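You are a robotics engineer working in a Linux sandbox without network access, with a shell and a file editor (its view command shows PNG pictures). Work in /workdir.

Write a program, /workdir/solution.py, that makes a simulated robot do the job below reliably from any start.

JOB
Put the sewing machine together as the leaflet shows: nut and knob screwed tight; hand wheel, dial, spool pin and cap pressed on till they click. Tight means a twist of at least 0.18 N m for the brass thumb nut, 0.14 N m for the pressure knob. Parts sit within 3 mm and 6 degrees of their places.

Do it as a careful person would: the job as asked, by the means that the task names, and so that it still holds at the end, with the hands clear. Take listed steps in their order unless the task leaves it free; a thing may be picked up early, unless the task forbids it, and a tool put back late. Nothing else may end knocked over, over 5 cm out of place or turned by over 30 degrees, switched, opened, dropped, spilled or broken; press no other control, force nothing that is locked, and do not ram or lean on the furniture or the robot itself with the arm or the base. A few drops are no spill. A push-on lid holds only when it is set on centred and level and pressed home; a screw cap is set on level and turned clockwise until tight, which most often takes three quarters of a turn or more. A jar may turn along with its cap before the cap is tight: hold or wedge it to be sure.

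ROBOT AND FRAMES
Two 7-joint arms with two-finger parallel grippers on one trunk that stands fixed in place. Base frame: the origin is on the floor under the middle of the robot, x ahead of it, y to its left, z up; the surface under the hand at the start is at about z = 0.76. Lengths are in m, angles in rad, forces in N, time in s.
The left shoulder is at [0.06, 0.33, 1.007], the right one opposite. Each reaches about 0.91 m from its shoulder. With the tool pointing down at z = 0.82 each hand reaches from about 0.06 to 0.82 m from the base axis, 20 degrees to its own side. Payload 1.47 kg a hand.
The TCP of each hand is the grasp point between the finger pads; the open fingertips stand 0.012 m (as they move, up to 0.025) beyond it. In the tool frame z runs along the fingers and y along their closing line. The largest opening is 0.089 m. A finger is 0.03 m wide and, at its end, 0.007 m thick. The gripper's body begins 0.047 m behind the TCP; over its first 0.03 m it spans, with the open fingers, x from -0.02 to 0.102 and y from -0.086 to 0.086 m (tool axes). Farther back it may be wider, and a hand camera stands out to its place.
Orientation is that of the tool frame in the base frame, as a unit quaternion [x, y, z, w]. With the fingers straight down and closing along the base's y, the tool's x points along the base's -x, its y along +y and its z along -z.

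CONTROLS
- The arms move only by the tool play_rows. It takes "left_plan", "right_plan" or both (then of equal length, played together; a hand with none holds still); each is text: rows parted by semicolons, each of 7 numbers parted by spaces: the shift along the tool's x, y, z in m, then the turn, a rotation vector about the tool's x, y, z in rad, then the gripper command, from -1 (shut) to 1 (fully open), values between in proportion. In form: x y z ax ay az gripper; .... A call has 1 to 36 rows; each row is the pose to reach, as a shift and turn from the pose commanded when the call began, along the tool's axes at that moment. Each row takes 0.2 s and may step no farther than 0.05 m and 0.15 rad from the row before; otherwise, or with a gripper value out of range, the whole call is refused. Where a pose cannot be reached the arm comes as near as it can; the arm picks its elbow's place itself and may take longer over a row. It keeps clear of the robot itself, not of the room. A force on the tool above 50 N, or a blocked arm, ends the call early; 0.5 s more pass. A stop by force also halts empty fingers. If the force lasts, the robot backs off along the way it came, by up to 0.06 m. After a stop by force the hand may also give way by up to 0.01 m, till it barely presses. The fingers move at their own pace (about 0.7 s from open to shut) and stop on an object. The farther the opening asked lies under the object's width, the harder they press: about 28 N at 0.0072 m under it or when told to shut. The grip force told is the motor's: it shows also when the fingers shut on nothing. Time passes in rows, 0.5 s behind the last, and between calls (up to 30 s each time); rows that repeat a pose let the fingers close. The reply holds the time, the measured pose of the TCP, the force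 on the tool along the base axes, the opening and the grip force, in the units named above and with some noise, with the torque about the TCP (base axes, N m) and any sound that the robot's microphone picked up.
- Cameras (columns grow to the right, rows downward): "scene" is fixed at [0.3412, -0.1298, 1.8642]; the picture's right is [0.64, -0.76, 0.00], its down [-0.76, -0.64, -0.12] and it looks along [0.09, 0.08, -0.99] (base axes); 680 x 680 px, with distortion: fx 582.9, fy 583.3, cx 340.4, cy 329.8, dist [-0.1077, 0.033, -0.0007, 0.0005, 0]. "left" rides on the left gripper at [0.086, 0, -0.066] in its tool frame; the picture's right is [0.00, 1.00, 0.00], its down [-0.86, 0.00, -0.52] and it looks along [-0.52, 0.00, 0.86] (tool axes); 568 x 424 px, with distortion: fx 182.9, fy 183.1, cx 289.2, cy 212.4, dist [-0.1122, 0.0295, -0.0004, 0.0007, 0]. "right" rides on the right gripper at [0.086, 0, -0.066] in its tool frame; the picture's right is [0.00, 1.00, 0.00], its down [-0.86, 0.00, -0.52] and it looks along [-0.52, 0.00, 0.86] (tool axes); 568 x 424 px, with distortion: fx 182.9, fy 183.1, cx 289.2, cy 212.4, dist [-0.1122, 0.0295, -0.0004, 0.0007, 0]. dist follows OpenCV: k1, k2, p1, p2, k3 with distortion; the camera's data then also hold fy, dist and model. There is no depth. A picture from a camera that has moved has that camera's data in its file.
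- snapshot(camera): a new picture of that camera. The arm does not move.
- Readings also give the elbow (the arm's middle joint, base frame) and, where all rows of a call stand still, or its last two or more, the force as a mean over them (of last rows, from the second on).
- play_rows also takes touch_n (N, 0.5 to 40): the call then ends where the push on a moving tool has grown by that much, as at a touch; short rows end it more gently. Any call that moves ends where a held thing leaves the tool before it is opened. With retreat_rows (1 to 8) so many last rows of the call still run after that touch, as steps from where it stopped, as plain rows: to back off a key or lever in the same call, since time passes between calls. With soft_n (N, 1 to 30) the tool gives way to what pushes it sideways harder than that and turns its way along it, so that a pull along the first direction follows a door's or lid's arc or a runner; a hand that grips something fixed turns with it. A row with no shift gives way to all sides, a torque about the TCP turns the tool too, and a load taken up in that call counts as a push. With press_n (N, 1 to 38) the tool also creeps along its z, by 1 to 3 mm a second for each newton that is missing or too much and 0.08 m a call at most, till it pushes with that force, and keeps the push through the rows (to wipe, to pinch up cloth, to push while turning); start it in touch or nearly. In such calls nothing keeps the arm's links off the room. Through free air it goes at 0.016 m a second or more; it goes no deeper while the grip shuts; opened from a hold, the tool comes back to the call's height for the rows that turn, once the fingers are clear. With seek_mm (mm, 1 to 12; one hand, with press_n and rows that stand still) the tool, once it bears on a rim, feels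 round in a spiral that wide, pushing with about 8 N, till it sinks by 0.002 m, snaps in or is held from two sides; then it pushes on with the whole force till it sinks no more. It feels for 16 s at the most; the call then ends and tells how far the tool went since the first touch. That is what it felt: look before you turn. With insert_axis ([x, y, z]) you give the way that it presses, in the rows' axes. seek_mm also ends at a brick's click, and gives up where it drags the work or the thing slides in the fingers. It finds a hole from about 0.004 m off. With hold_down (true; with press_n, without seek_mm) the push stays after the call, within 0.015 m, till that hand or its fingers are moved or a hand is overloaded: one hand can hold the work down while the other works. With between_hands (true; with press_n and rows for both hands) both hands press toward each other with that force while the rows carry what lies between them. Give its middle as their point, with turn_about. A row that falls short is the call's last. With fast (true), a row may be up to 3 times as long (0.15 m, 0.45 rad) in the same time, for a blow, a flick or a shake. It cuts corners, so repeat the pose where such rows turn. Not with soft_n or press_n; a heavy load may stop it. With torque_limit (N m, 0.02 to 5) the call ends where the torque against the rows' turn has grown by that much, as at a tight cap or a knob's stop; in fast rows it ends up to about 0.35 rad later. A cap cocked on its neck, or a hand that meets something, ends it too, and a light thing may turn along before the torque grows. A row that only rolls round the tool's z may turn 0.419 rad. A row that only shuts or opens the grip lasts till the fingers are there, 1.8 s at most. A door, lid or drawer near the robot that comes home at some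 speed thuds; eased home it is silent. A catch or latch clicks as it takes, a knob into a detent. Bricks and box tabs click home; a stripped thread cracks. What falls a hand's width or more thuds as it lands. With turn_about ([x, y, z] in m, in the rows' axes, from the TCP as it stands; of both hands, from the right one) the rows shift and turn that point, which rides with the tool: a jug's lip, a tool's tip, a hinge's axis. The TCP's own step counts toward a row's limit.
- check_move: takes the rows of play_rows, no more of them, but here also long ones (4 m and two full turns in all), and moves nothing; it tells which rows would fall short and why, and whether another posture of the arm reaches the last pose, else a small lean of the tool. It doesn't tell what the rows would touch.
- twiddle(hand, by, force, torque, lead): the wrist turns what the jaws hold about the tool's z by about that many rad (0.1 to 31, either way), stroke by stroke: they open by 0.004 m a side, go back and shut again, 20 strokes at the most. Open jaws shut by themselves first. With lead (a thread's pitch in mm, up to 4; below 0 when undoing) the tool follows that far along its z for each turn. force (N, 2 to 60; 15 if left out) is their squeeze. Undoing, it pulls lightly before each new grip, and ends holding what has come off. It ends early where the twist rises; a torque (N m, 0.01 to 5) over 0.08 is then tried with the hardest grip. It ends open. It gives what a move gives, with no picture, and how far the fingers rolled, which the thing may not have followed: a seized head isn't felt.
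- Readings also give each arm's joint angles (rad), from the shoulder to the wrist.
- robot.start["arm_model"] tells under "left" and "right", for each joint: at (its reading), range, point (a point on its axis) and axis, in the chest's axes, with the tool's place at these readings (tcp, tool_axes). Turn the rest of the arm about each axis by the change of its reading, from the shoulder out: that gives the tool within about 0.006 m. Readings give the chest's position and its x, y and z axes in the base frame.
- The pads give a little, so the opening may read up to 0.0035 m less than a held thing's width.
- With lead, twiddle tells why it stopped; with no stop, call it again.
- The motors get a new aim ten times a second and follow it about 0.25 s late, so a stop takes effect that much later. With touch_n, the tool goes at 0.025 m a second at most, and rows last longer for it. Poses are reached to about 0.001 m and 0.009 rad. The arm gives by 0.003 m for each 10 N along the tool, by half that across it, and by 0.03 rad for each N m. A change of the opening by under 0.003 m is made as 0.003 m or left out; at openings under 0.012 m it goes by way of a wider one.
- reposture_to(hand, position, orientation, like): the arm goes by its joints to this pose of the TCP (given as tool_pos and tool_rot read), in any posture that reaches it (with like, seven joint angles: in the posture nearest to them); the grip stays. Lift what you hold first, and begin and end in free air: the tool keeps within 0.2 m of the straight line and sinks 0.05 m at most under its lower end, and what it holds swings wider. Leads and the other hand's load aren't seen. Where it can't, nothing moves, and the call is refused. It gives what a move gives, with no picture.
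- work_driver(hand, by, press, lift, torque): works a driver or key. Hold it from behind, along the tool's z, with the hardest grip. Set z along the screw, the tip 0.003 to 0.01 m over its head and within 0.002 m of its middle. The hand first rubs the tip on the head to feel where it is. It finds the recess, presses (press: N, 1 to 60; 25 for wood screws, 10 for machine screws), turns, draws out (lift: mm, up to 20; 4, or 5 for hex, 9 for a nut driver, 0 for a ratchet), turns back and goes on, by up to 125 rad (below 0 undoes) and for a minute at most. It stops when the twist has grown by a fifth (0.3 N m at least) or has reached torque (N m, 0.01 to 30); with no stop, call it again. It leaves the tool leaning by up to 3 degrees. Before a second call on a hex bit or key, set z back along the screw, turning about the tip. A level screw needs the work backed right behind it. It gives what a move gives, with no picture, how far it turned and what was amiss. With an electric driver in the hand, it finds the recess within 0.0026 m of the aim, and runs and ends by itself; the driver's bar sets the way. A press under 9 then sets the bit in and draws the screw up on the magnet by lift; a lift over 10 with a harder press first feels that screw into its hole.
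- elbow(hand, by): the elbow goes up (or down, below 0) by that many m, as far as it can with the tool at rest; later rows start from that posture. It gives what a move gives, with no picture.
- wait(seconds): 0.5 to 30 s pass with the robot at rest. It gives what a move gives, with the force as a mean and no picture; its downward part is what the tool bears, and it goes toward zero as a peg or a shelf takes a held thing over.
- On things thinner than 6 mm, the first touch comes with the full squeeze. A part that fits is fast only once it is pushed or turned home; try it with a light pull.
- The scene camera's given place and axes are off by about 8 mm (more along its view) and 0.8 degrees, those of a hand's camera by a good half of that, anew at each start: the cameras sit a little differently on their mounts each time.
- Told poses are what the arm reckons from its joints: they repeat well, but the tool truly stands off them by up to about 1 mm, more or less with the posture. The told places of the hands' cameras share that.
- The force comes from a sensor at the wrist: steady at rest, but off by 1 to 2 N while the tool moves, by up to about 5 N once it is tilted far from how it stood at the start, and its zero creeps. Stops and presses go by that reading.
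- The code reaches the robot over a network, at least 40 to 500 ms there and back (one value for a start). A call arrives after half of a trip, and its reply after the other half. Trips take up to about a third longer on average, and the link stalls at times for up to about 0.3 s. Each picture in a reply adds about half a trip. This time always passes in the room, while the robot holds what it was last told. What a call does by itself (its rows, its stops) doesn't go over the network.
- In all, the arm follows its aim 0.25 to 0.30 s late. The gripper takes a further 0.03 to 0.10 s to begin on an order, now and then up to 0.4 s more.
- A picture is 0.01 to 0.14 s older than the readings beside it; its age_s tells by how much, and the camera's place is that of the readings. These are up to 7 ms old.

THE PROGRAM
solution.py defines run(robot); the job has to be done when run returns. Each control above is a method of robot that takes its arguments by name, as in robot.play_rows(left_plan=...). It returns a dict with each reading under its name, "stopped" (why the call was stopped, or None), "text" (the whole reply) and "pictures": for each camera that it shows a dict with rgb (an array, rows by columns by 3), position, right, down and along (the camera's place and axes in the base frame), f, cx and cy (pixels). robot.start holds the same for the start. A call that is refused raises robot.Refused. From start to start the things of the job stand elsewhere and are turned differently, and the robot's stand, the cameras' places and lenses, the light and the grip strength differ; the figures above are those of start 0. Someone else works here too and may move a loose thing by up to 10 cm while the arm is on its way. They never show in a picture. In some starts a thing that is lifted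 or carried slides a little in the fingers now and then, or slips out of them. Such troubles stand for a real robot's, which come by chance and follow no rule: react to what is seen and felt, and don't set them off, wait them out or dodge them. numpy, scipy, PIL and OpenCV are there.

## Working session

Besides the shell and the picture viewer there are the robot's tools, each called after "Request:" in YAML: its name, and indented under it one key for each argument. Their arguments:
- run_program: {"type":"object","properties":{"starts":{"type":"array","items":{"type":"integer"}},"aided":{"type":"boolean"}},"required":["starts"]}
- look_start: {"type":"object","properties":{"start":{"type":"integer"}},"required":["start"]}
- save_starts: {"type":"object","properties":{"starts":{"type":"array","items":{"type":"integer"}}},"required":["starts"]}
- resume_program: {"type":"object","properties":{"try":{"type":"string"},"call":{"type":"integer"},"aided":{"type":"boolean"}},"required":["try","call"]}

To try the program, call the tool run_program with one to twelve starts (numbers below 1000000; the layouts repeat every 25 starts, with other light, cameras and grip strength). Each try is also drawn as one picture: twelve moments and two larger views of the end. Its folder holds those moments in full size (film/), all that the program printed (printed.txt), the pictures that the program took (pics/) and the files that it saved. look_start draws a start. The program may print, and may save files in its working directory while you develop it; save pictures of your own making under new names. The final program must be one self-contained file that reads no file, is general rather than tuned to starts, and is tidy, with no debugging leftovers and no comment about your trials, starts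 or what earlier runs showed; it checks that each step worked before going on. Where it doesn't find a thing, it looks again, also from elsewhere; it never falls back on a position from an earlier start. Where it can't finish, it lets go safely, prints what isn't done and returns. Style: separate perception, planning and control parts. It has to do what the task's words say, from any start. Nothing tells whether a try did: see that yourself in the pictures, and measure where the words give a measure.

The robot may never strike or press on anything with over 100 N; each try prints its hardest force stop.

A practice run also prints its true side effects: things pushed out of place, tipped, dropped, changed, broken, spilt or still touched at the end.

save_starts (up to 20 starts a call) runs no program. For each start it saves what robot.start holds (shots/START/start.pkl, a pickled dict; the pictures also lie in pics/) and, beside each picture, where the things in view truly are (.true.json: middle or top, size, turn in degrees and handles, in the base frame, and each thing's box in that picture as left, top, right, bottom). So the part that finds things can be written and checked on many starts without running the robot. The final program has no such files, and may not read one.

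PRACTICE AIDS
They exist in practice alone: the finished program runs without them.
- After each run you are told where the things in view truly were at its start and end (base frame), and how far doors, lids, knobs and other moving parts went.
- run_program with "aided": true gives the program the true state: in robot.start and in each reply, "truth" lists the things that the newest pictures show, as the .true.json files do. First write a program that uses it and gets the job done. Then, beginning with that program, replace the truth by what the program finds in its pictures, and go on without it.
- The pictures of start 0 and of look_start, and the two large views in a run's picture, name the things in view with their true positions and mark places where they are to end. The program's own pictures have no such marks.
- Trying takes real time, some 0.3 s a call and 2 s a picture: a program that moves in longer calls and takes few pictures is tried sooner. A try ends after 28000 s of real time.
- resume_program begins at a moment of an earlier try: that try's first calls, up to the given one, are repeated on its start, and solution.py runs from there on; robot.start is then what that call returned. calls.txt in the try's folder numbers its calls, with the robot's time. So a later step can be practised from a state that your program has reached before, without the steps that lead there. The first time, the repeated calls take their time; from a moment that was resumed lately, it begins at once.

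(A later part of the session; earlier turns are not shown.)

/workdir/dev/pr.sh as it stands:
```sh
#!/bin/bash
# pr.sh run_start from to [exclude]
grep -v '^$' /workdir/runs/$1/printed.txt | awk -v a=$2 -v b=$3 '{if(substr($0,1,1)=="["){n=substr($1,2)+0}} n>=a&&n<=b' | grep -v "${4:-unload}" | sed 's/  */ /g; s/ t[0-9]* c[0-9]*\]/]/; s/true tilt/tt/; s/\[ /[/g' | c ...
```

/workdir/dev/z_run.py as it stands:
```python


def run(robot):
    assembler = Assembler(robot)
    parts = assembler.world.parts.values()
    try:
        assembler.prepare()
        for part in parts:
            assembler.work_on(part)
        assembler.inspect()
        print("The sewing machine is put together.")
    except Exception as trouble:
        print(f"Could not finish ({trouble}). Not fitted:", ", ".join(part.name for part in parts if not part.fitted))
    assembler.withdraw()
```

```bash
cd /workdir/runs; ../dev/pr.sh 027_start174 589 2000 "refresh|machine machine| now |inspect| load |misplacement|hover|gripped|shut|plan" 110 | awk '!/ease/ || NR%2==0' | head -150
```

```text
[589] ===== felt pad
[596] examine felt pad 2 0.76 0.69 0.95 432.32 at [429.7 -200.1 779.1] tilt 0.0 ERR [-0.3 -0.1 0.1] tt 0
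[596] misplacement felt pad [-137.59 -172.23 -160.37] 0.43
[596] misplacement felt pad [-137.59 -172.23 -160.37] 0.43
[596] plan right True False 1.74 [-0.01 0. -19.87] [-0. -180. -0.]
[600] hover 0.73 179.37 [0.1 0.5 -0. -0. -0. 0. ] at [429.8 -199.6 779. ] tilt 180.0 ERR [-0.2 0.4 0. ] tt 0
[604] shut 26.9 27.8 [-0.43 0.02 -0.08] [0.4 -0.2 0.1 -0.1 -0.1 -0.4] 28.1
[605] gripped 0.29 175.47 [0.2 -0.7 -0. -0. 0. 0. ] at [430.4 -200.2 779. ] tilt 180.0 ERR [0.4 -0.2 -0. ] tt 
[607] load 26.9 0.41 172.18 [-0.2 0.2 0.1 0.3 -0.1 -0. ] at [430.1 -199.3 809.1] tilt 176.9 ERR [0.1 0.7 -0.9]
[607] now at [430.4 -199.4 809.3] tilt 180.0 ERR [0.4 0.6 -0.7] tt 1
[610] load 26.9 0.62 174.45 [-0.3 0.1 0.3 0.1 -1. -0. ] at [568.7 -28.3 1004.1] tilt 178.3 ERR [-0.3 -0.3 -0.9
[610] now at [568.6 -28. 1004.4] tilt 179.6 ERR [-0.4 0. -0.6] tt 1
[610] machine machine arm 0.66 1712.74 [-0.3 0.2 -0.1 -0. 0. 0. ]
[613] ease 57.05 [0.09 -0.35] [0. 0. 0.] 
[615] ease 54.85 [0.29 -0.45] [-0.12 0.02 0.08] 
[617] ease 53.15 [-0.01 -0.65] [0.04 0.04 0.07] 
[619] ease 52.15 [-0.01 -0.35] [-0.01 -0.12 0. ] 
[621] ease 50.05 [0.19 -0.55] [-0.01 -0.04 0.06] 
[623] ease 49.05 [0.09 -0.35] [-0.07 -0.06 -0.01] 
[625] ease 47.05 [0.19 -0.65] [-0.03 0.04 0.11] 
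[627] ease 45.15 [0.09 -0.65] [0. 0.07 0. ] 
[629] ease 44.25 [0.19 -0.55] [0.03 -0.16 -0.06] 
[631] ease 42.15 [0.29 -0.65] [-0.04 0. -0.14] 
[633] ease 40.15 [-0.01 -0.55] [0.11 -0.02 -0.05] 
[635] ease 35.25 [-0.01 -0.35] [0.13 0.03 0.04] 
[637] ease 31.45 [0.09 -0.55] [0.08 -0.1 -0.08] 
[639] ease 26.85 [-0.11 -0.25] [0. -0.12 -0.08] 
[641] ease 21.55 [-0.01 -0.35] [0.13 -0.07 -0.06] 
[643] ease 16.65 [-0.11 -0.25] [0.12 -0.03 -0.14] 
[645] ease 12.35 [-0.11 -0.25] [0.15 0.02 -0.21] 
[647] ease 7.45 [-0.21 -0.25] [0.14 0.02 -0.14] 
[649] ease 2.64 [-0.81 -0.55] [0.69 0.25 -0.31] 
[651] ease 0.55 [-0.41 -0.75] [-0.89 -1.47 5.09] 
[653] ease 0.55 [-0.31 -0.65] [-0.47 -1.07 4.87] 
[655] ease 0.55 [-0.41 -0.75] [0.66 0.64 4.13] 
[656] seated (np.float64(0.482956232061608), np.float64(148.1333038704171), array([-0.9, -0.9, 0.2, 2.2, -1.2,
[662] refresh bed 0.66 5493.36 [-0.2 0.2 0. 0. 0. 0.1] False
[662] refresh machine arm 0.72 4350.43 [0.1 -0.1 0.2 0. -0. -0. ] at [568.3 4.9 873.8] tilt 0.2 ERR [-1.7 -0.1
[662] refresh top cover 0.71 1925.45 [-0. 0.1 -0. -0. -0. -0.1] at [567.5 -19.7 937.8] tilt 0.4 ERR [-0.5 -0.7
[662] swing 4.27
[665] examine felt pad 3 0.65 0.57 0.83 596.0 at [566.8 -27.8 940.5] tilt 0.0 ERR [-0.2 -0.8 0.5] tt 0
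[665] misplacement felt pad [-0.39 -0.16 0.78] 0.43
[665] misplacement felt pad [-0.39 -0.16 0.78] 0.43
[671] refresh bed 0.63 5558.77 [0.3 0.2 -0.1 0. 0. 0.1] False
[671] refresh machine arm 0.73 4223.16 [-0.3 -0.7 -1.3 -0. -0. -0.1] at [568.5 4.4 874.3] tilt 0.0 ERR [-1.5 -
[671] refresh top cover 0.76 2037.45 [-0.1 -0. -0. -0. -0. -0. ] at [567.7 -20. 937.6] tilt 0.0 ERR [-0.3 -1. 
[671] swing 4.28
[676] shove -0.09 False
[677] shove -0.14 False
[678] shove -0.07 False
[679] shove -0.07 False
[680] shove -0.02 False
[681] shove -0.15 False
[682] shove -0.13 False
[683] shove -0.15 False
[684] shove 1.01 False
[685] shove 1.9 0.0
[686] shove 3.98 0.6
[687] shove 5.32 1.1
[688] shove 5.24 1.51
[689] shove 5.2 2.01
[690] shove 6.63 2.81
[691] shove 6.78 3.52
[692] shove 6.77 4.32
[697] refresh bed 0.68 5414.42 [-2.2 0. -0. 0. -0. 1.4] False
[697] refresh machine arm 0.69 4149.82 [-0. -0.1 -0.1 -0. 0. 0.1] at [566.2 4.7 874.2] tilt 0.0 ERR [-1.8 -0.3
[697] refresh top cover 0.78 1961.91 [-0. -0.1 0. 0. 0. 0. ] at [566. -19.9 937.4] tilt 0.0 ERR [-0. -0.9 0.4]
[697] swing 0.11
[697] == checkpoint felt pad
[697] ===== cotton reel
[702] examine cotton reel 2 0.78 0.71 0.94 649.29 at [557.1 -296.8 789.1] tilt 0.0 ERR [0.1 0.2 0.1] tt 0
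[702] misplacement cotton reel [-8.8 -268.9 -172.22] 0.05
[702] misplacement cotton reel [-8.8 -268.9 -172.22] 0.05
[702] plan right True False 0.15 [0. 0. 38.99] [0. 0. 0.]
[706] hover 0.73 268.93 [-0.2 -0.3 -0. 0. 0. 0. ] at [556.9 -297.1 789.1] tilt 0.0 ERR [-0.1 -0.1 0.1] tt 0
[710] shut 24.0 24.8 [-0.38 0.16 -0.65] [0.4 0.3 0.3 0.2 0.1 0.4] 28.6
[711] gripped 0.58 237.08 [-0.2 0.2 0. 0. -0. -0. ] at [556.6 -296.9 789.1] tilt 0.0 ERR [-0.4 -0.9 0.1] tt 0
[713] load 24.0 0.63 232.98 [-0.7 -0. 0.2 0.2 -0.4 0. ] at [555.8 -297.5 823.2] tilt 0.8 ERR [-1.2 -1.5 -0.8] 
[713] now at [556.8 -297.1 824. ] tilt 0.0 ERR [-0.2 -1.1 0. ] tt 0
[715] load 24.0 0.63 231.55 [-0.5 -0.2 0.3 0.4 0.4 -0. ] at [564.4 -29.1 1021.2] tilt 1.7 ERR [-0.6 -2.1 -1.8]
[715] now at [564.9 -28. 1022.1] tilt 0.1 ERR [-0.1 -1. -0.9] tt 0
[715] machine machine arm 0.72 1642.4 [-0.6 0. -0.1 -0. 0. 0. ]
[717] ease 53.17 [0.3 0.39] [0. 0. 0.] 
[719] ease 52.07 [0.2 0.59] [0.01 -0.13 -0.07] 
[721] ease 49.87 [0.5 0.29] [0.08 0.01 -0.07] 
[723] ease 48.77 [0.3 0.49] [0.14 -0.05 -0.01] 
[725] ease 46.77 [0.5 0.29] [0.15 -0.04 -0.09] 
[727] ease 44.77 [0.3 0.39] [0.15 -0.08 0.01] 
[729] ease 43.97 [0.5 0.29] [-0.04 -0.09 -0.09] 
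[731] ease 41.67 [0.2 0.39] [-0.07 -0.02 0.07] 
[733] ease 40.97 [0.4 0.29] [-0.04 -0.03 -0.02] 
[735] ease 38.57 [0.4 0.19] [0.03 -0.11 -0.03] 
[737] ease 37.57 [0.2 0.29] [0.03 -0.09 0. ] 
[739] ease 34.47 [-0.1 0.19] [0.18 -0.28 0.01] 
[741] ease 28.87 [0.2 0.29] [0.14 -0.13 -0.1 ] 
[743] ease 24.37 [0.2 0.39] [0.04 -0.09 -0.06] 
[745] ease 19.27 [0.1 0.39] [0.07 -0.22 0.03] 
[747] ease 15.17 [0.2 0.29] [0.13 -0.08 -0.01] 
[749] ease 9.97 [0.3 0.19] [0.04 -0.3 -0.04] 
[751] ease 4.97 [0. -0.51] [1.57 0.21 -0.16] 
[753] ease 2.77 [0. -0.41] [0.3 -0.19 -0.03] 
[755] ease 0.57 [0.1 0.19] [-0.99 -0.8 4.13] 
[757] ease 0.57 [0.2 0.29] [-0.76 -0.72 4.26] 
[759] seated (np.float64(0.5334432767267525), np.float64(166.81037790021324), array([-1.2, 0.3, -0.1, 2. , 0.7
[765] refresh bed 0.73 4890.31 [-0.6 0. -0. -0. 0. -0. ] False
[765] refresh machine arm 0.72 3681.88 [0. 0. 0. -0. 0. 0.] at [565.5 4.8 874.1] tilt 0.1 ERR [-1.5 -0.2 0.1] 
[765] refresh top cover 0.76 1890.31 [0. 0.1 -0. -0. 0. -0. ] at [565.4 -19.6 937.4] tilt 0.1 ERR [-0.6 -0.6 0
[765] swing 0.14
[765] examine cotton reel 2 0.84 0.81 0.95 641.44 at [565. -27.4 962.2] tilt 0.0 ERR [-0. -0.4 0.2] tt 0
[765] misplacement cotton reel [-0.35 0.19 0.91] 0.06
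[765] misplacement cotton reel [-0.35 0.19 0.91] 0.06
[765] == checkpoint cotton reel
[765] ===== spool cap
[772] examine spool cap 3 0.77 0.69 0.93 620.99 at [374.1 -195.4 770.4] tilt 24.8 ERR [0.1 -0.4 -0.6] tt 25
[772] misplacement spool cap [-191.18 -167.72 -218.29] 24.85
[772] misplacement spool cap [-191.18 -167.72 -218.29] 24.85
[772] plan right True False 3.72 [1.89 0. 29.82] [0. -15. 0.]
[776] hover 0.72 144.54 [0.3 -0.1 -0. -0. -0. -0. ] at [374.5 -195.5 770.5] tilt 24.8 ERR [0.5 -0.5 -0.5] tt 2
[780] shut 24.0 24.1 [-0.74 -0.11 -0.7 ] [-0.5 -0.1 0.2 -0. 0.1 0. ] 28.2
[781] gripped 0.66 136.22 [-0.2 -0.4 -0. -1.7 -0.6 -0.8] at [374.2 -195.8 770.4] tilt 25.4 ERR [0.2 -0.8 -0.6]
[783] load 24.0 0.67 171.93 [-0.4 0.1 0.1 -0.2 -0.2 0.1] at [373.8 -195.6 805. ] tilt 25.4 ERR [-0.2 -0.6 -1. 
[783] now at [374.2 -195.4 805.3] tilt 25.5 ERR [0.2 -0.4 -0.7] tt 26
[785] load 24.0 0.54 171.02 [-0.1 0. 0.2 -0.3 0.8 0.1] at [565. -27.1 1009. ] tilt 1.2 ERR [-0. -0.1 -1. ] tt 
[785] now at [565.2 -27.3 1009.2] tilt 0.1 ERR [0.2 -0.3 -0.8] tt 2
[785] machine machine arm 0.74 1984.59 [0.4 0. -0.5 -0. 0. 0. ]
[787] ease 13.24 [-0.07 -0.17] [0. 0. 0.] 
[789] ease 11.14 [-0.07 -0.27] [0.1 -0.07 -0.03] 
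[791] ease 10.24 [-0.27 -0.17] [0.2 -0.01 -0.02] 
[793] ease 8.14 [-0.27 -0.37] [0.1 0.03 -0.06] 
[795] ease 7.34 [-0.17 -0.07] [0.18 0.05 0. ] 
[797] ease 4.84 [-0.17 0.03] [0.2 0.2 -0.07] 
[799] ease 3.14 [-0.07 0.23] [0.12 0.17 0.03] 
[801] ease 2.24 [-0.07 0.23] [0.17 0.09 -0.05] 
[803] ease 1.94 [0.03 0.23] [0.04 0.14 2.56] 
[804] seated (np.float64(0.5529916824024761), np.float64(172.17282126262737), array([-0.1, 0.4, 0.8, -1.1, 0.8
[804] press 0.0 0.0 [0. 0. 0. 0. 0. 0.] [0. 0. 0.] 
[805] press 1.29 -0.14 [0.1 0.1 0.1 0.1 -0.2 0. ] [-0.16 -0.15 1.29] 
[806] press 2.62 0.46 [0.4 0. -0.5 -0. -0.2 0. ] [-0.35 -0.31 2.62] 
[807] press 4.02 0.56 [0.7 0.2 -0.6 0. -0.4 0. ] [-0.63 -0.54 4.02] 
[808] press 5.03 0.56 [0.5 0.1 -0.6 0.1 -0.4 -0. ] [-0.07 -0.07 5.03] 
[809] press 6.26 0.66 [0.4 0.2 -0.7 0. -0.5 -0. ] [-0.12 -0.21 6.26] 
[810] press 6.49 1.16 [0.1 0.5 -1.2 0. -0.5 -0. ] [-0.61 -0.49 6.49] snap
[811] press 7.6 1.16 [0.1 0.5 -1.2 0.1 -0.6 -0. ] [-0.81 -0.72 7.6 ] snap
[812] press 8.88 1.26 [0.1 0.6 -1.3 0.2 -0.6 0.1] [-1.22 -1.02 8.88] snap
[813] press 10.61 1.26 [0. 0.6 -1.3 0.2 -0.7 -0. ] [-1.65 -1.27 10.61] snap
[814] press 11.91 1.36 [-0.2 0.5 -1.4 0.1 -0.8 0. ] [-0.69 -0.75 11.91] snap
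[815] press 13.17 1.36 [-0.3 0.5 -1.4 0.1 -0.8 0. ] [-0.67 -0.75 13.17] snap
[816] press 14.36 1.36 [-0.2 0.3 -1.4 0.3 -0.8 0.1] [-1.15 -0.28 14.36] snap
[817] press 15.11 2.46 [-0.3 0.3 -2.5 0.2 -0.9 0. ] [-1.04 -0.81 15.11] snap
[818] press 14.48 2.86 [-0.4 0.3 -2.9 0.2 -0.8 0.1] [-0.75 -0.63 14.48] snap
```

```bash
cd /workdir; ls; ls dev; wc -l dev/p*.py dev/q_dev.py dev/z_run.py; cat dev/cfg.json; cat dev/build.sh; ls runs | tail -30
```

```text
__pycache__
dev
pics
runs
shots
solution.py
start0
__pycache__
bak19
bak20
bak21
build.sh
cal006_left.npy
cal006_right.npy
cfg.json
clean.py
clean_solution.py
e1.py
e2.py
e3.py
fake.py
lib.py
m1.py
m2.py
m3.py
meas.py
ortho.py
p0_head.py
p1_kit.py
p2_fit.py
p3_plan.py
p4_ctrl.py
p5_job.py
poses.pkl
pr.sh
q_collect.py
q_dev.py
q_exp.py
tr.sh
vw.py
xlib.py
z_run.py
   359 dev/p0_head.py
   395 dev/p1_kit.py
   670 dev/p2_fit.py
   501 dev/p3_plan.py
   329 dev/p4_ctrl.py
   598 dev/p5_job.py
    85 dev/q_dev.py
    14 dev/z_run.py
  2951 total
{"until":null,"state":"024_start174/state_589.pkl"}
#!/bin/bash
cd /workdir/dev; cat p[0-9]*.py "$@" > ../solution.py; echo "CFG='$(cat cfg.json)'" >> ../solution.py; python -m py_compile ../solution.py && wc -l ../solution.py
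021_start103
021_start106
021_start108
021_start109
021_start110
021_start111
021_start112
021_start113
022_start113
023_start125
023_start127
023_start130
023_start132
023_start140
023_start142
023_start146
023_start147
023_start148
023_start149
024_start164
024_start165
024_start167
024_start168
024_start171
024_start172
024_start173
024_start174
025_start174
026_start171
027_start174
```

```bash
cd /workdir; dev/pr.sh 027_start174 800 860 | head -120
```

```text
[800] ease 3.24 [-0.07 0.23] [0.07 0.13 0.02] 
[801] ease 2.24 [-0.07 0.23] [0.17 0.09 -0.05] 
[802] ease 1.94 [0.03 0.23] [0.19 0.16 1.47] 
[803] ease 1.94 [0.03 0.23] [0.04 0.14 2.56] 
[804] seated (np.float64(0.5529916824024761), np.float64(172.17282126262737), array([-0.1, 0.4, 0.8, -1.1, 0.8, 0.3]), 'at [565.3 -27.2 989.5] tilt 1.3 ERR [-0.7 0.8 -1.5
[804] press 0.0 0.0 [0. 0. 0. 0. 0. 0.] [0. 0. 0.] 
[805] press 1.29 -0.14 [0.1 0.1 0.1 0.1 -0.2 0. ] [-0.16 -0.15 1.29] 
[806] press 2.62 0.46 [0.4 0. -0.5 -0. -0.2 0. ] [-0.35 -0.31 2.62] 
[807] press 4.02 0.56 [0.7 0.2 -0.6 0. -0.4 0. ] [-0.63 -0.54 4.02] 
[808] press 5.03 0.56 [0.5 0.1 -0.6 0.1 -0.4 -0. ] [-0.07 -0.07 5.03] 
[809] press 6.26 0.66 [0.4 0.2 -0.7 0. -0.5 -0. ] [-0.12 -0.21 6.26] 
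[810] press 6.49 1.16 [0.1 0.5 -1.2 0. -0.5 -0. ] [-0.61 -0.49 6.49] snap
[811] press 7.6 1.16 [0.1 0.5 -1.2 0.1 -0.6 -0. ] [-0.81 -0.72 7.6 ] snap
[812] press 8.88 1.26 [0.1 0.6 -1.3 0.2 -0.6 0.1] [-1.22 -1.02 8.88] snap
[813] press 10.61 1.26 [0. 0.6 -1.3 0.2 -0.7 -0. ] [-1.65 -1.27 10.61] snap
[814] press 11.91 1.36 [-0.2 0.5 -1.4 0.1 -0.8 0. ] [-0.69 -0.75 11.91] snap
[815] press 13.17 1.36 [-0.3 0.5 -1.4 0.1 -0.8 0. ] [-0.67 -0.75 13.17] snap
[816] press 14.36 1.36 [-0.2 0.3 -1.4 0.3 -0.8 0.1] [-1.15 -0.28 14.36] snap
[817] press 15.11 2.46 [-0.3 0.3 -2.5 0.2 -0.9 0. ] [-1.04 -0.81 15.11] snap
[818] press 14.48 2.86 [-0.4 0.3 -2.9 0.2 -0.8 0.1] [-0.75 -0.63 14.48] snap
[819] press 14.05 4.26 [-0.4 0.3 -4.3 0.2 -1.1 -0.4] [-0.57 -0.31 14.05] snap
[820] press 15.8 4.26 [-0.4 0.2 -4.3 0.4 -1.1 -0.4] [-1.22 -0.02 15.8 ] snap
[821] press 16.85 4.26 [-0.7 0.1 -4.3 0.3 -1.3 -0.4] [0. -0.03 16.85] snap
[822] press 18.43 4.26 [-0.4 0.3 -4.3 0.2 -1.3 -0.4] [-1.15 -0.98 18.43] snap
[823] press 19.74 4.26 [-0.5 0.1 -4.3 0.4 -1.4 -0.3] [-1.19 0.03 19.74] snap
[834] refresh bed 0.73 5007.72 [0.5 0.3 -0.1 0. -0. -0.2] False
[834] refresh machine arm 0.75 3899.33 [0.2 -0.2 -0.8 -0. 0. 0.1] at [566.1 4.8 874.7] tilt 0.0 ERR [-1.9 -0.2 0.7] tt 0
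[834] refresh top cover 0.75 2152.2 [-0. 0.1 -0. -0. 0. -0. ] at [565.9 -19.5 937.9] tilt 0.0 ERR [-0.1 -0.5 0.9] tt 0
[834] swing -0.02
[834] examine spool cap 2 0.73 0.64 1.0 515.49 at [565.7 -27.6 988.8] tilt 0.0 ERR [-0.3 -0.6 -0.2] tt 0
[834] misplacement spool cap [-0.14 -0.15 0.97] 0.05
[834] misplacement spool cap [-0.14 -0.15 0.97] 0.05
[834] == checkpoint spool cap
[841] refresh bed 0.68 7630.65 [-0.5 -0. -0.1 0. -0. 0.2] False
[841] refresh machine arm 0.73 5645.1 [0.3 0. -0.9 -0. -0. -0. ] at [565.9 4.9 874.4] tilt 0.0 ERR [-2.1 -0.1 0.4] tt 0
[841] refresh top cover 0.8 2622.76 [-0.1 -0. -0. -0. 0. -0.1] at [565.8 -19.4 937.7] tilt 0.0 ERR [-0.2 -0.4 0.7] tt 0
[841] swing -0.05
[841] inspect bobbin case 0.16 0.0
[841] inspect feed dog 0.16 0.0
[841] inspect lower bobbin 0.16 0.0
[841] inspect needle plate 0.68 557.12
[841] inspect machine arm 0.61 849.77
[841] inspect top cover 0.81 1233.61
[841] inspect brass thumb nut 0.73 416.81
[841] inspect pressure knob 0.72 485.43
[841] inspect needle bar 0.58 348.02
[841] inspect spool pin 0.16 0.0
[841] inspect tension dial 0.74 237.88
[841] inspect hand wheel 0.7 1059.65
[841] inspect winder bobbin 0.73 304.58
[841] inspect felt pad 0.51 178.56
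[841] inspect cotton reel 0.8 222.79
[841] inspect spool cap 0.68 233.99
[841] ALL DONE
[844] elbow 0.02 [-0.74 -0.66 0.27 2.1 0.17 1.68 1.06] [0.1 -0.2 -0.4 0.1 0.1 0. ] None 2078.7
 
```

```bash
cd /workdir/dev; cat p4_ctrl.py
```

```text
# =============================================================================
# 4. Control
# =============================================================================

PECKS = np.array([radius * MM * heading(angle * DEG)
                  for radius, first in ((1.6, 0), (2.9, 30)) for angle in range(first, 360, 60)])
YIELD = 0.2 * MM    # how far the tool gives way for each newton


class Trouble(Exception):
    """A step did not go as planned."""


class Mishap(Trouble):
    """A trouble that came by chance, so that the same step may well work next time."""


class Missing(Trouble):
    """A part was looked for everywhere in vain."""


class Hand:
    """One arm with its gripper and camera.  `pose` is where the tool is, `aim` where it was
    last sent; `load` is the part that it holds, `grip` that part's pose in the tool frame, and
    `pictured_grip` that pose as the camera alone makes it out."""

    def __init__(self, robot, side):
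        self.robot, self.side = robot, side
        self.kinematics = Kinematics(robot.start, side)
        self.camera = Camera()
        self.load = self.grip = self.pictured_grip = None
        self.command = 1.0
        self.offset = np.zeros(3)
        self.sounds = ""
        self.update(robot.start)
        self.first_view = self._view(robot.start, 1.0)
        self.aim = self.pose
        shoulder = self.kinematics.shoulder
        self.rest = frame(shoulder + [0.27, 0.25 * shoulder[1], 0.13], pointing_down(-np.sign(shoulder[1]) * math.pi / 2))
        self.foot = Shape().cylinder((*shoulder[:2] / MM, 0), 80, (600, 1080)).solids
        self.berth = (Shape().box((-90, 140), (-115, 115), (-350, 60)).solids.at(self.rest)
                      + Shape().cylinder((*shoulder[:2] / MM, 0), 130, (600, 1300)).solids)
        self.neighbour = Solids()

    @property
    def pose(self):
        return self.camera.base @ self.told

    def update(self, reply):
        """Takes in the readings of a reply."""
        side = self.side
        self.told = frame(reply[side + "_tool_pos"] + self.offset,
                          Rotation.from_quat(reply[side + "_tool_rot"]).as_matrix())
        self.joints = np.array(reply[side + "_joint angles"])
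        self.width = max(reply[side + "_grip_width"], 0.0)
        self.force = np.array(reply.get(side + "_mean force", reply[side + "_force"]))
        self.sounds += str(reply.get("heard") or "")
        self.reply = reply
        return reply

    def _order(self, control, **arguments):
        try:
            return self.update(control(**arguments))
        except self.robot.Refused as refusal:
            raise Trouble(f"the robot refused a move: {refusal}") from refusal

    def _view(self, reply, trust):
        """A picture also tells the tool's pose, more finely than the readings do."""
        view = View(reply["pictures"][self.side], self.camera, gripper_solids(round(self.width / MM)))
        told = view.told @ inverse(LENS)
        self.offset = self.offset + trust * (told[:3, 3] - self.told[:3, 3])
        self.told = told
        return view

    def look(self):
        return self._view(self.robot.snapshot(camera=self.side), 0.2)

    def body(self):
        """The hand and the arm as they stand, as solids."""
        shape = Shape()
        for x, y, z, _ in gripper_boxes(round(self.width / MM)):
            shape.box(x, y, z)
        links, joints = Shape(), self.kinematics.forward(self.joints[None])[1][0, [1, 3, 5, 6]] / MM
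        for a, b in zip(joints, joints[1:]):
            links.cylinder(a, 55, (-40, np.linalg.norm(b - a) + 20), b - a)
        return shape.solids.at(self.pose) + links.solids

    def lost_load(self):
        return self.load is not None and self.width < self.held_width - 3 * MM

    def can_reach(self, poses, solids):
        joints, strain = self.kinematics.solve(np.array(poses))
        return (np.isfinite(strain).all() and self.kinematics.forearm_room(joints, solids + self.neighbour) > 0
                and all(room(self.neighbour + self.foot, pose, FULL_OPENING) > 0.015 for pose in poses)
                and self.kinematics.has_headroom(poses[0], self.neighbour))

    def play(self, poses, springy=False, **options):
        """Runs through the poses, a row each.  Tells whether the call was stopped on the way.
        springy: the tool bears on something, and is meant to lag behind its aim."""
        poses = list(poses)
        while poses:
            rows = [difference(inverse(self.aim) @ pose, np.eye(4)) for pose in poses[:36]]
            rows = rows[:next((i for i, row in enumerate(rows) if np.linalg.norm(row[3:]) > 1.9), 36)]
            plan = ";".join(" ".join(f"{value:.5f}" for value in (*row, self.command)) for row in rows)
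            reply = self._order(self.robot.play_rows, **{self.side + "_plan": plan}, **options)
            self.aim, poses = poses[len(rows) - 1], poses[len(rows):]
            if self.lost_load():
                self.aim = self.pose
                raise Mishap("it slipped out of the fingers")
            lag = difference(self.aim, self.pose)
            astray = max(np.linalg.norm(lag[:3]) / (2.5 * MM), np.linalg.norm(lag[3:]) / (1.5 * DEG))
            if reply["stopped"] or astray > 1 and not springy or "press_n" in options:
                missed, self.aim = self.aim, self.pose
                if reply["stopped"] or poses and astray > 6:
                    return True
                poses = poses and line_between(self.aim, missed) + poses
        return False

    def follow(self, legs, pace=1.0):
        """Moves along the legs of a route, gently at the ends of each."""
        rows, last = [], self.aim
        for leg in legs:
            dense = [pose for a, b in zip([last] + leg, leg) for pose in line_between(a, b, 0.003)]
            steps = np.array([difference(b, a) for a, b in zip([last] + dense, dense)])
            times = np.cumsum(np.maximum(np.linalg.norm(steps[:, :3], axis=1) / 0.04,
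                                         np.linalg.norm(steps[:, 3:], axis=1) / 0.108)) / pace
            ease = [mark for mark in (0.3,) if mark < times[-1] / 2]
            count = math.ceil(times[-1] - sum(ease))
            marks = np.r_[ease, np.linspace(sum(ease), times[-1], count + 1)[1:]]
            marks = np.r_[marks[:-1], [times[-1] - 0.12] * int(times[-1] > 0.5), times[-1]]
            rows += [dense[i] for i in np.minimum(np.searchsorted(times, marks), len(dense) - 1)]
            last = leg[-1]
        stopped = self.play(rows + [last])
        if not stopped and 4 * MM < np.linalg.norm(self.pose[:3, 3] - last[:3, 3]) < 0.03:
            debug("short landing", mmdeg(difference(self.pose, last)), self.force)
            stopped = self.play(line_between(self.aim, last) + [last], touch_n=10)
        if stopped or np.linalg.norm(self.pose[:3, 3] - last[:3, 3]) > 4 * MM:
            raise Trouble(f"the {self.side} hand did not get where it was sent")
        if len(rows) > 1:
            self.aim = between(self.aim, self.pose, 0.8 if len(rows) > 6 else 0.4)

    def go(self, goal, solids):
        legs = plan_route(self, goal, solids)
        if legs is None:
            raise Trouble(f"the {self.side} hand has no clear way")
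        self.follow(legs, 1.0 if self.load is None else 0.7)
        self.raise_elbow()

    def raise_elbow(self):
        """The elbow sags as the tool is turned; this brings it back up."""
        natural = self.kinematics.solve(self.pose[None])[0][0]
        best, now = self.kinematics.forward(np.array([natural, self.joints]))[1][:, 3]
        if np.linalg.norm(best - now) > 0.1 and best[2] > now[2] + 0.01:
            self._order(self.robot.elbow, hand=self.side, by=float(best[2] - now[2]))
            debug("elbow", best[2] - now[2], self.joints, mmdeg(difference(self.pose, self.aim)), self.reply["stopped"], self.reply["t"])
            self.aim = self.pose

    def move(self, goal, pace=0.5):
        """A short, straight move in free air."""
        self.follow([[goal]], pace)

    def trim(self, goal):
        """Makes a short move, and then up for what the tool has missed of it."""
        self.move(goal, 0.3)
        miss = (goal - self.pose)[:3, 3]
        if np.linalg.norm(miss) > 0.5 * MM:
            self.play([shifted(self.aim, miss)] * 2)

    def feel(self, goal, touch=3.0, step=4 * MM, **options):
        """Moves straight toward the goal till something is touched.  Tells whether it was."""
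        return self.play(line_between(self.aim, goal, step), touch_n=touch, **options)

    def open(self, width):
        self.command = float(np.clip(2 * width / FULL_OPENING - 1, -1, 1))
        self.play([self.aim] * (4 if self.holding() else 2))

    def spread(self, width, solids):
        """Sets the opening, after rising till the fingers have room to move."""
        for rise in np.arange(0, 0.12, 0.01):
            pose = shifted(self.aim, Z * rise)
            if all(room(solids, pose, opening) > 0.008 for opening in np.linspace(self.width, width, 3)):
                break
        if rise:
            self.move(pose, 1.0)
        self.open(width)

    def holding(self):
        return self.reply[self.side + "_grasp_force"] > 3

    def shut(self):
        self.command = -1.0
        self.play([self.aim] * 3)

    def ahead(self, home, axis):
        """How far the tool still has to go against the axis to be home."""
        return (self.pose - home)[:3, 3] @ axis

    def advance(self, home, axis, short):
        """Feels toward home till it is that near or gets no farther.  Returns the way left."""
        while True:
            before = self.ahead(home, axis)
            self.feel(shifted(self.aim, -axis * (max(before, 0) + 4 * MM)), 4.0, 2 * MM)
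            left = self.ahead(home, axis)
            debug("felt", bool(self.reply["stopped"]), left / MM, mmdeg(difference(self.pose, home)), self.force)
            if left < short or before - left < MM:
                return left

    def enter(self, home, axis, mouth, touch):
        """Feels, with no more than that touch, whether the part goes past the mouth of its seat,
        which lies that far before home."""
        for _ in range(2):
            if not self.feel(shifted(self.aim, axis * (mouth - 5 * MM - self.ahead(home, axis))), touch, 1.2 * MM):
                return True
            debug("enter", mmdeg(difference(self.pose, home)), self.force)
        return False

    def peck(self, home, axis, stuck, offsets, touch):
        """Taps down beside the line on which the part got stuck that far before home, at one
        offset after another, till it goes in.  Tells whether it did."""
        for offset in offsets:
            self.play([shifted(self.aim, axis * (stuck + 3 * MM - self.ahead(home, axis)))] * 2)
            self.trim(shifted(home, axis * (stuck + 3 * MM) + offset))
            self.feel(shifted(self.aim, -axis * 8 * MM), touch, 1.2 * MM)
            debug("peck", offset / MM, mmdeg(difference(self.pose, home)), self.force)
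            if self.ahead(home, axis) < stuck - MM:
                self.feel(shifted(self.aim, -axis * 4 * MM), touch, 1.2 * MM)
                if self.ahead(home, axis) < stuck - 2.5 * MM:
                    return True
        return False

    def seek(self, axis, width):
        """Feels round in a spiral for the way in, against the axis."""
        way = (-axis @ self.aim[:3, :3]).round(4).tolist()
        self.play([self.aim] * 12, press_n=8, insert_axis=way, seek_mm=width / MM)

    def clicked(self):
        """Whether a catch was heard to take."""
        return "snap" in self.sounds or "click" in self.sounds

    def popped(self):
        """Whether a catch was heard to let go, and not to take again."""
        return self.sounds.rfind("pop") > max(self.sounds.rfind("snap"), self.sounds.rfind("click"))

    def nudge(self, shift):
        """Moves the aim by a small step and lets the tool come to rest.  Tells whether it was stopped."""
        return self.play([shifted(self.aim, shift)] * 3, True)

    def ease(self, home, axis, narrows):
        """Steps toward home, giving way to every push from the side, till something bears on the
        tool; the steps are small till the narrows, that far before home.  Returns the way left."""
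        self.nudge(0 * axis)
        unloaded = self.force
        for _ in range(70):
            push, left = self.force - unloaded, self.ahead(home, axis)
            aside = push - push @ axis * axis
            debug("ease", left / MM, (self.pose - home)[:2, 3] / MM, push, self.sounds)
            if np.linalg.norm(aside) > 0.9:
                self.nudge(unit(aside) * 0.4 * MM)
            elif push @ axis > (2.5 if left > narrows else 4) or left < -4 * MM:
                break
            else:
                self.nudge(-axis * (0.8 if left > narrows else 2.4) * MM)
        return self.ahead(home, axis)

    def press(self, axis, least, most, travel):
        """Pushes harder and harder against the axis, yielding to what pushes sideways, till it
        has clicked and the least force is reached, or else the most force or the travel; then
        takes the push off."""
        touch, unloaded = self.pose, self.force

        def step(along):
            aside = self.force - unloaded - (self.force - unloaded) @ axis * axis
            return self.nudge(along * axis + YIELD * aside)

        for _ in range(30):
            push, gone = (self.force - unloaded) @ axis, (touch - self.pose)[:3, 3] @ axis
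            debug("press", push, gone / MM, mmdeg(difference(self.pose, touch)), self.force - unloaded, self.sounds)
            if self.clicked() and not self.popped() and push >= least or push > most or gone > travel or step(-MM):
                break
        for _ in range(6):
            push = (self.force - unloaded) @ axis
            if push > 2.5:
                step(push * YIELD + 0.5 * MM)
                debug("unload", mmdeg(difference(self.pose, self.aim)), self.force - unloaded, self.sounds)

    def held_fast(self, axis):
        """Whether what the fingers hold withstands a light pull along the axis."""
        start, aim, unloaded = self.pose, self.aim, self.force
        for _ in range(12):
            self.nudge(axis * MM)
            debug("pull", self.ahead(start, axis) / MM, self.force - unloaded, self.sounds)
            if self.ahead(start, axis) > 2 * MM:
                break
            if (unloaded - self.force) @ axis > 7:
                self.nudge(0.8 * (aim - self.aim)[:3, 3])
                return True
        return False

    def shove(self, way, distance):
        """Steps along the way till what it meets has moved by the distance, or resists too much."""
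        self.nudge(0 * way)
        unloaded, met = self.force, None
        for _ in range(45):
            self.nudge(way * 0.8 * MM)
            push = (unloaded - self.force) @ way
            met = self.pose if met is None and push > 1.5 else met
            debug("shove", push, met is not None and self.ahead(met, way) / MM)
            if push > 12 or met is not None and self.ahead(met, way) > distance - 0.4 * MM:
                break

    def hold_down(self, force):
        """Presses down on what the fingertips rest on, and keeps that up till the hand is moved."""
        self.play([self.aim] * 12, press_n=force, insert_axis=(-self.aim[2, :3]).round(4).tolist(), hold_down=True)

    def rub(self, shift):
        """Drags what the fingertips rest on by the shift and once round a small circle."""
        end = shifted(self.aim, shift)
        circle = [shifted(end, 1.2 * MM * heading(angle * DEG)) for angle in range(0, 361, 45)]
        self.play([self.aim] * 4 + line_between(self.aim, end, 0.7 * MM) + circle + [end] * 3, press_n=3)

    def twiddle(self, by, torque, pitch):
        """Turns what is between the fingers.  Tells how far they rolled, and whether the twist was reached."""
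        reply = self._order(self.robot.twiddle, hand=self.side, by=by, force=15, torque=torque, lead=pitch / MM)
        self.aim = self.pose
        if "nothing" in str(reply["stopped"]):
            raise Trouble("it is no longer between the fingers")
        return reply.get("fingers rolled", 0.0), "torque asked" in str(reply["stopped"])
```

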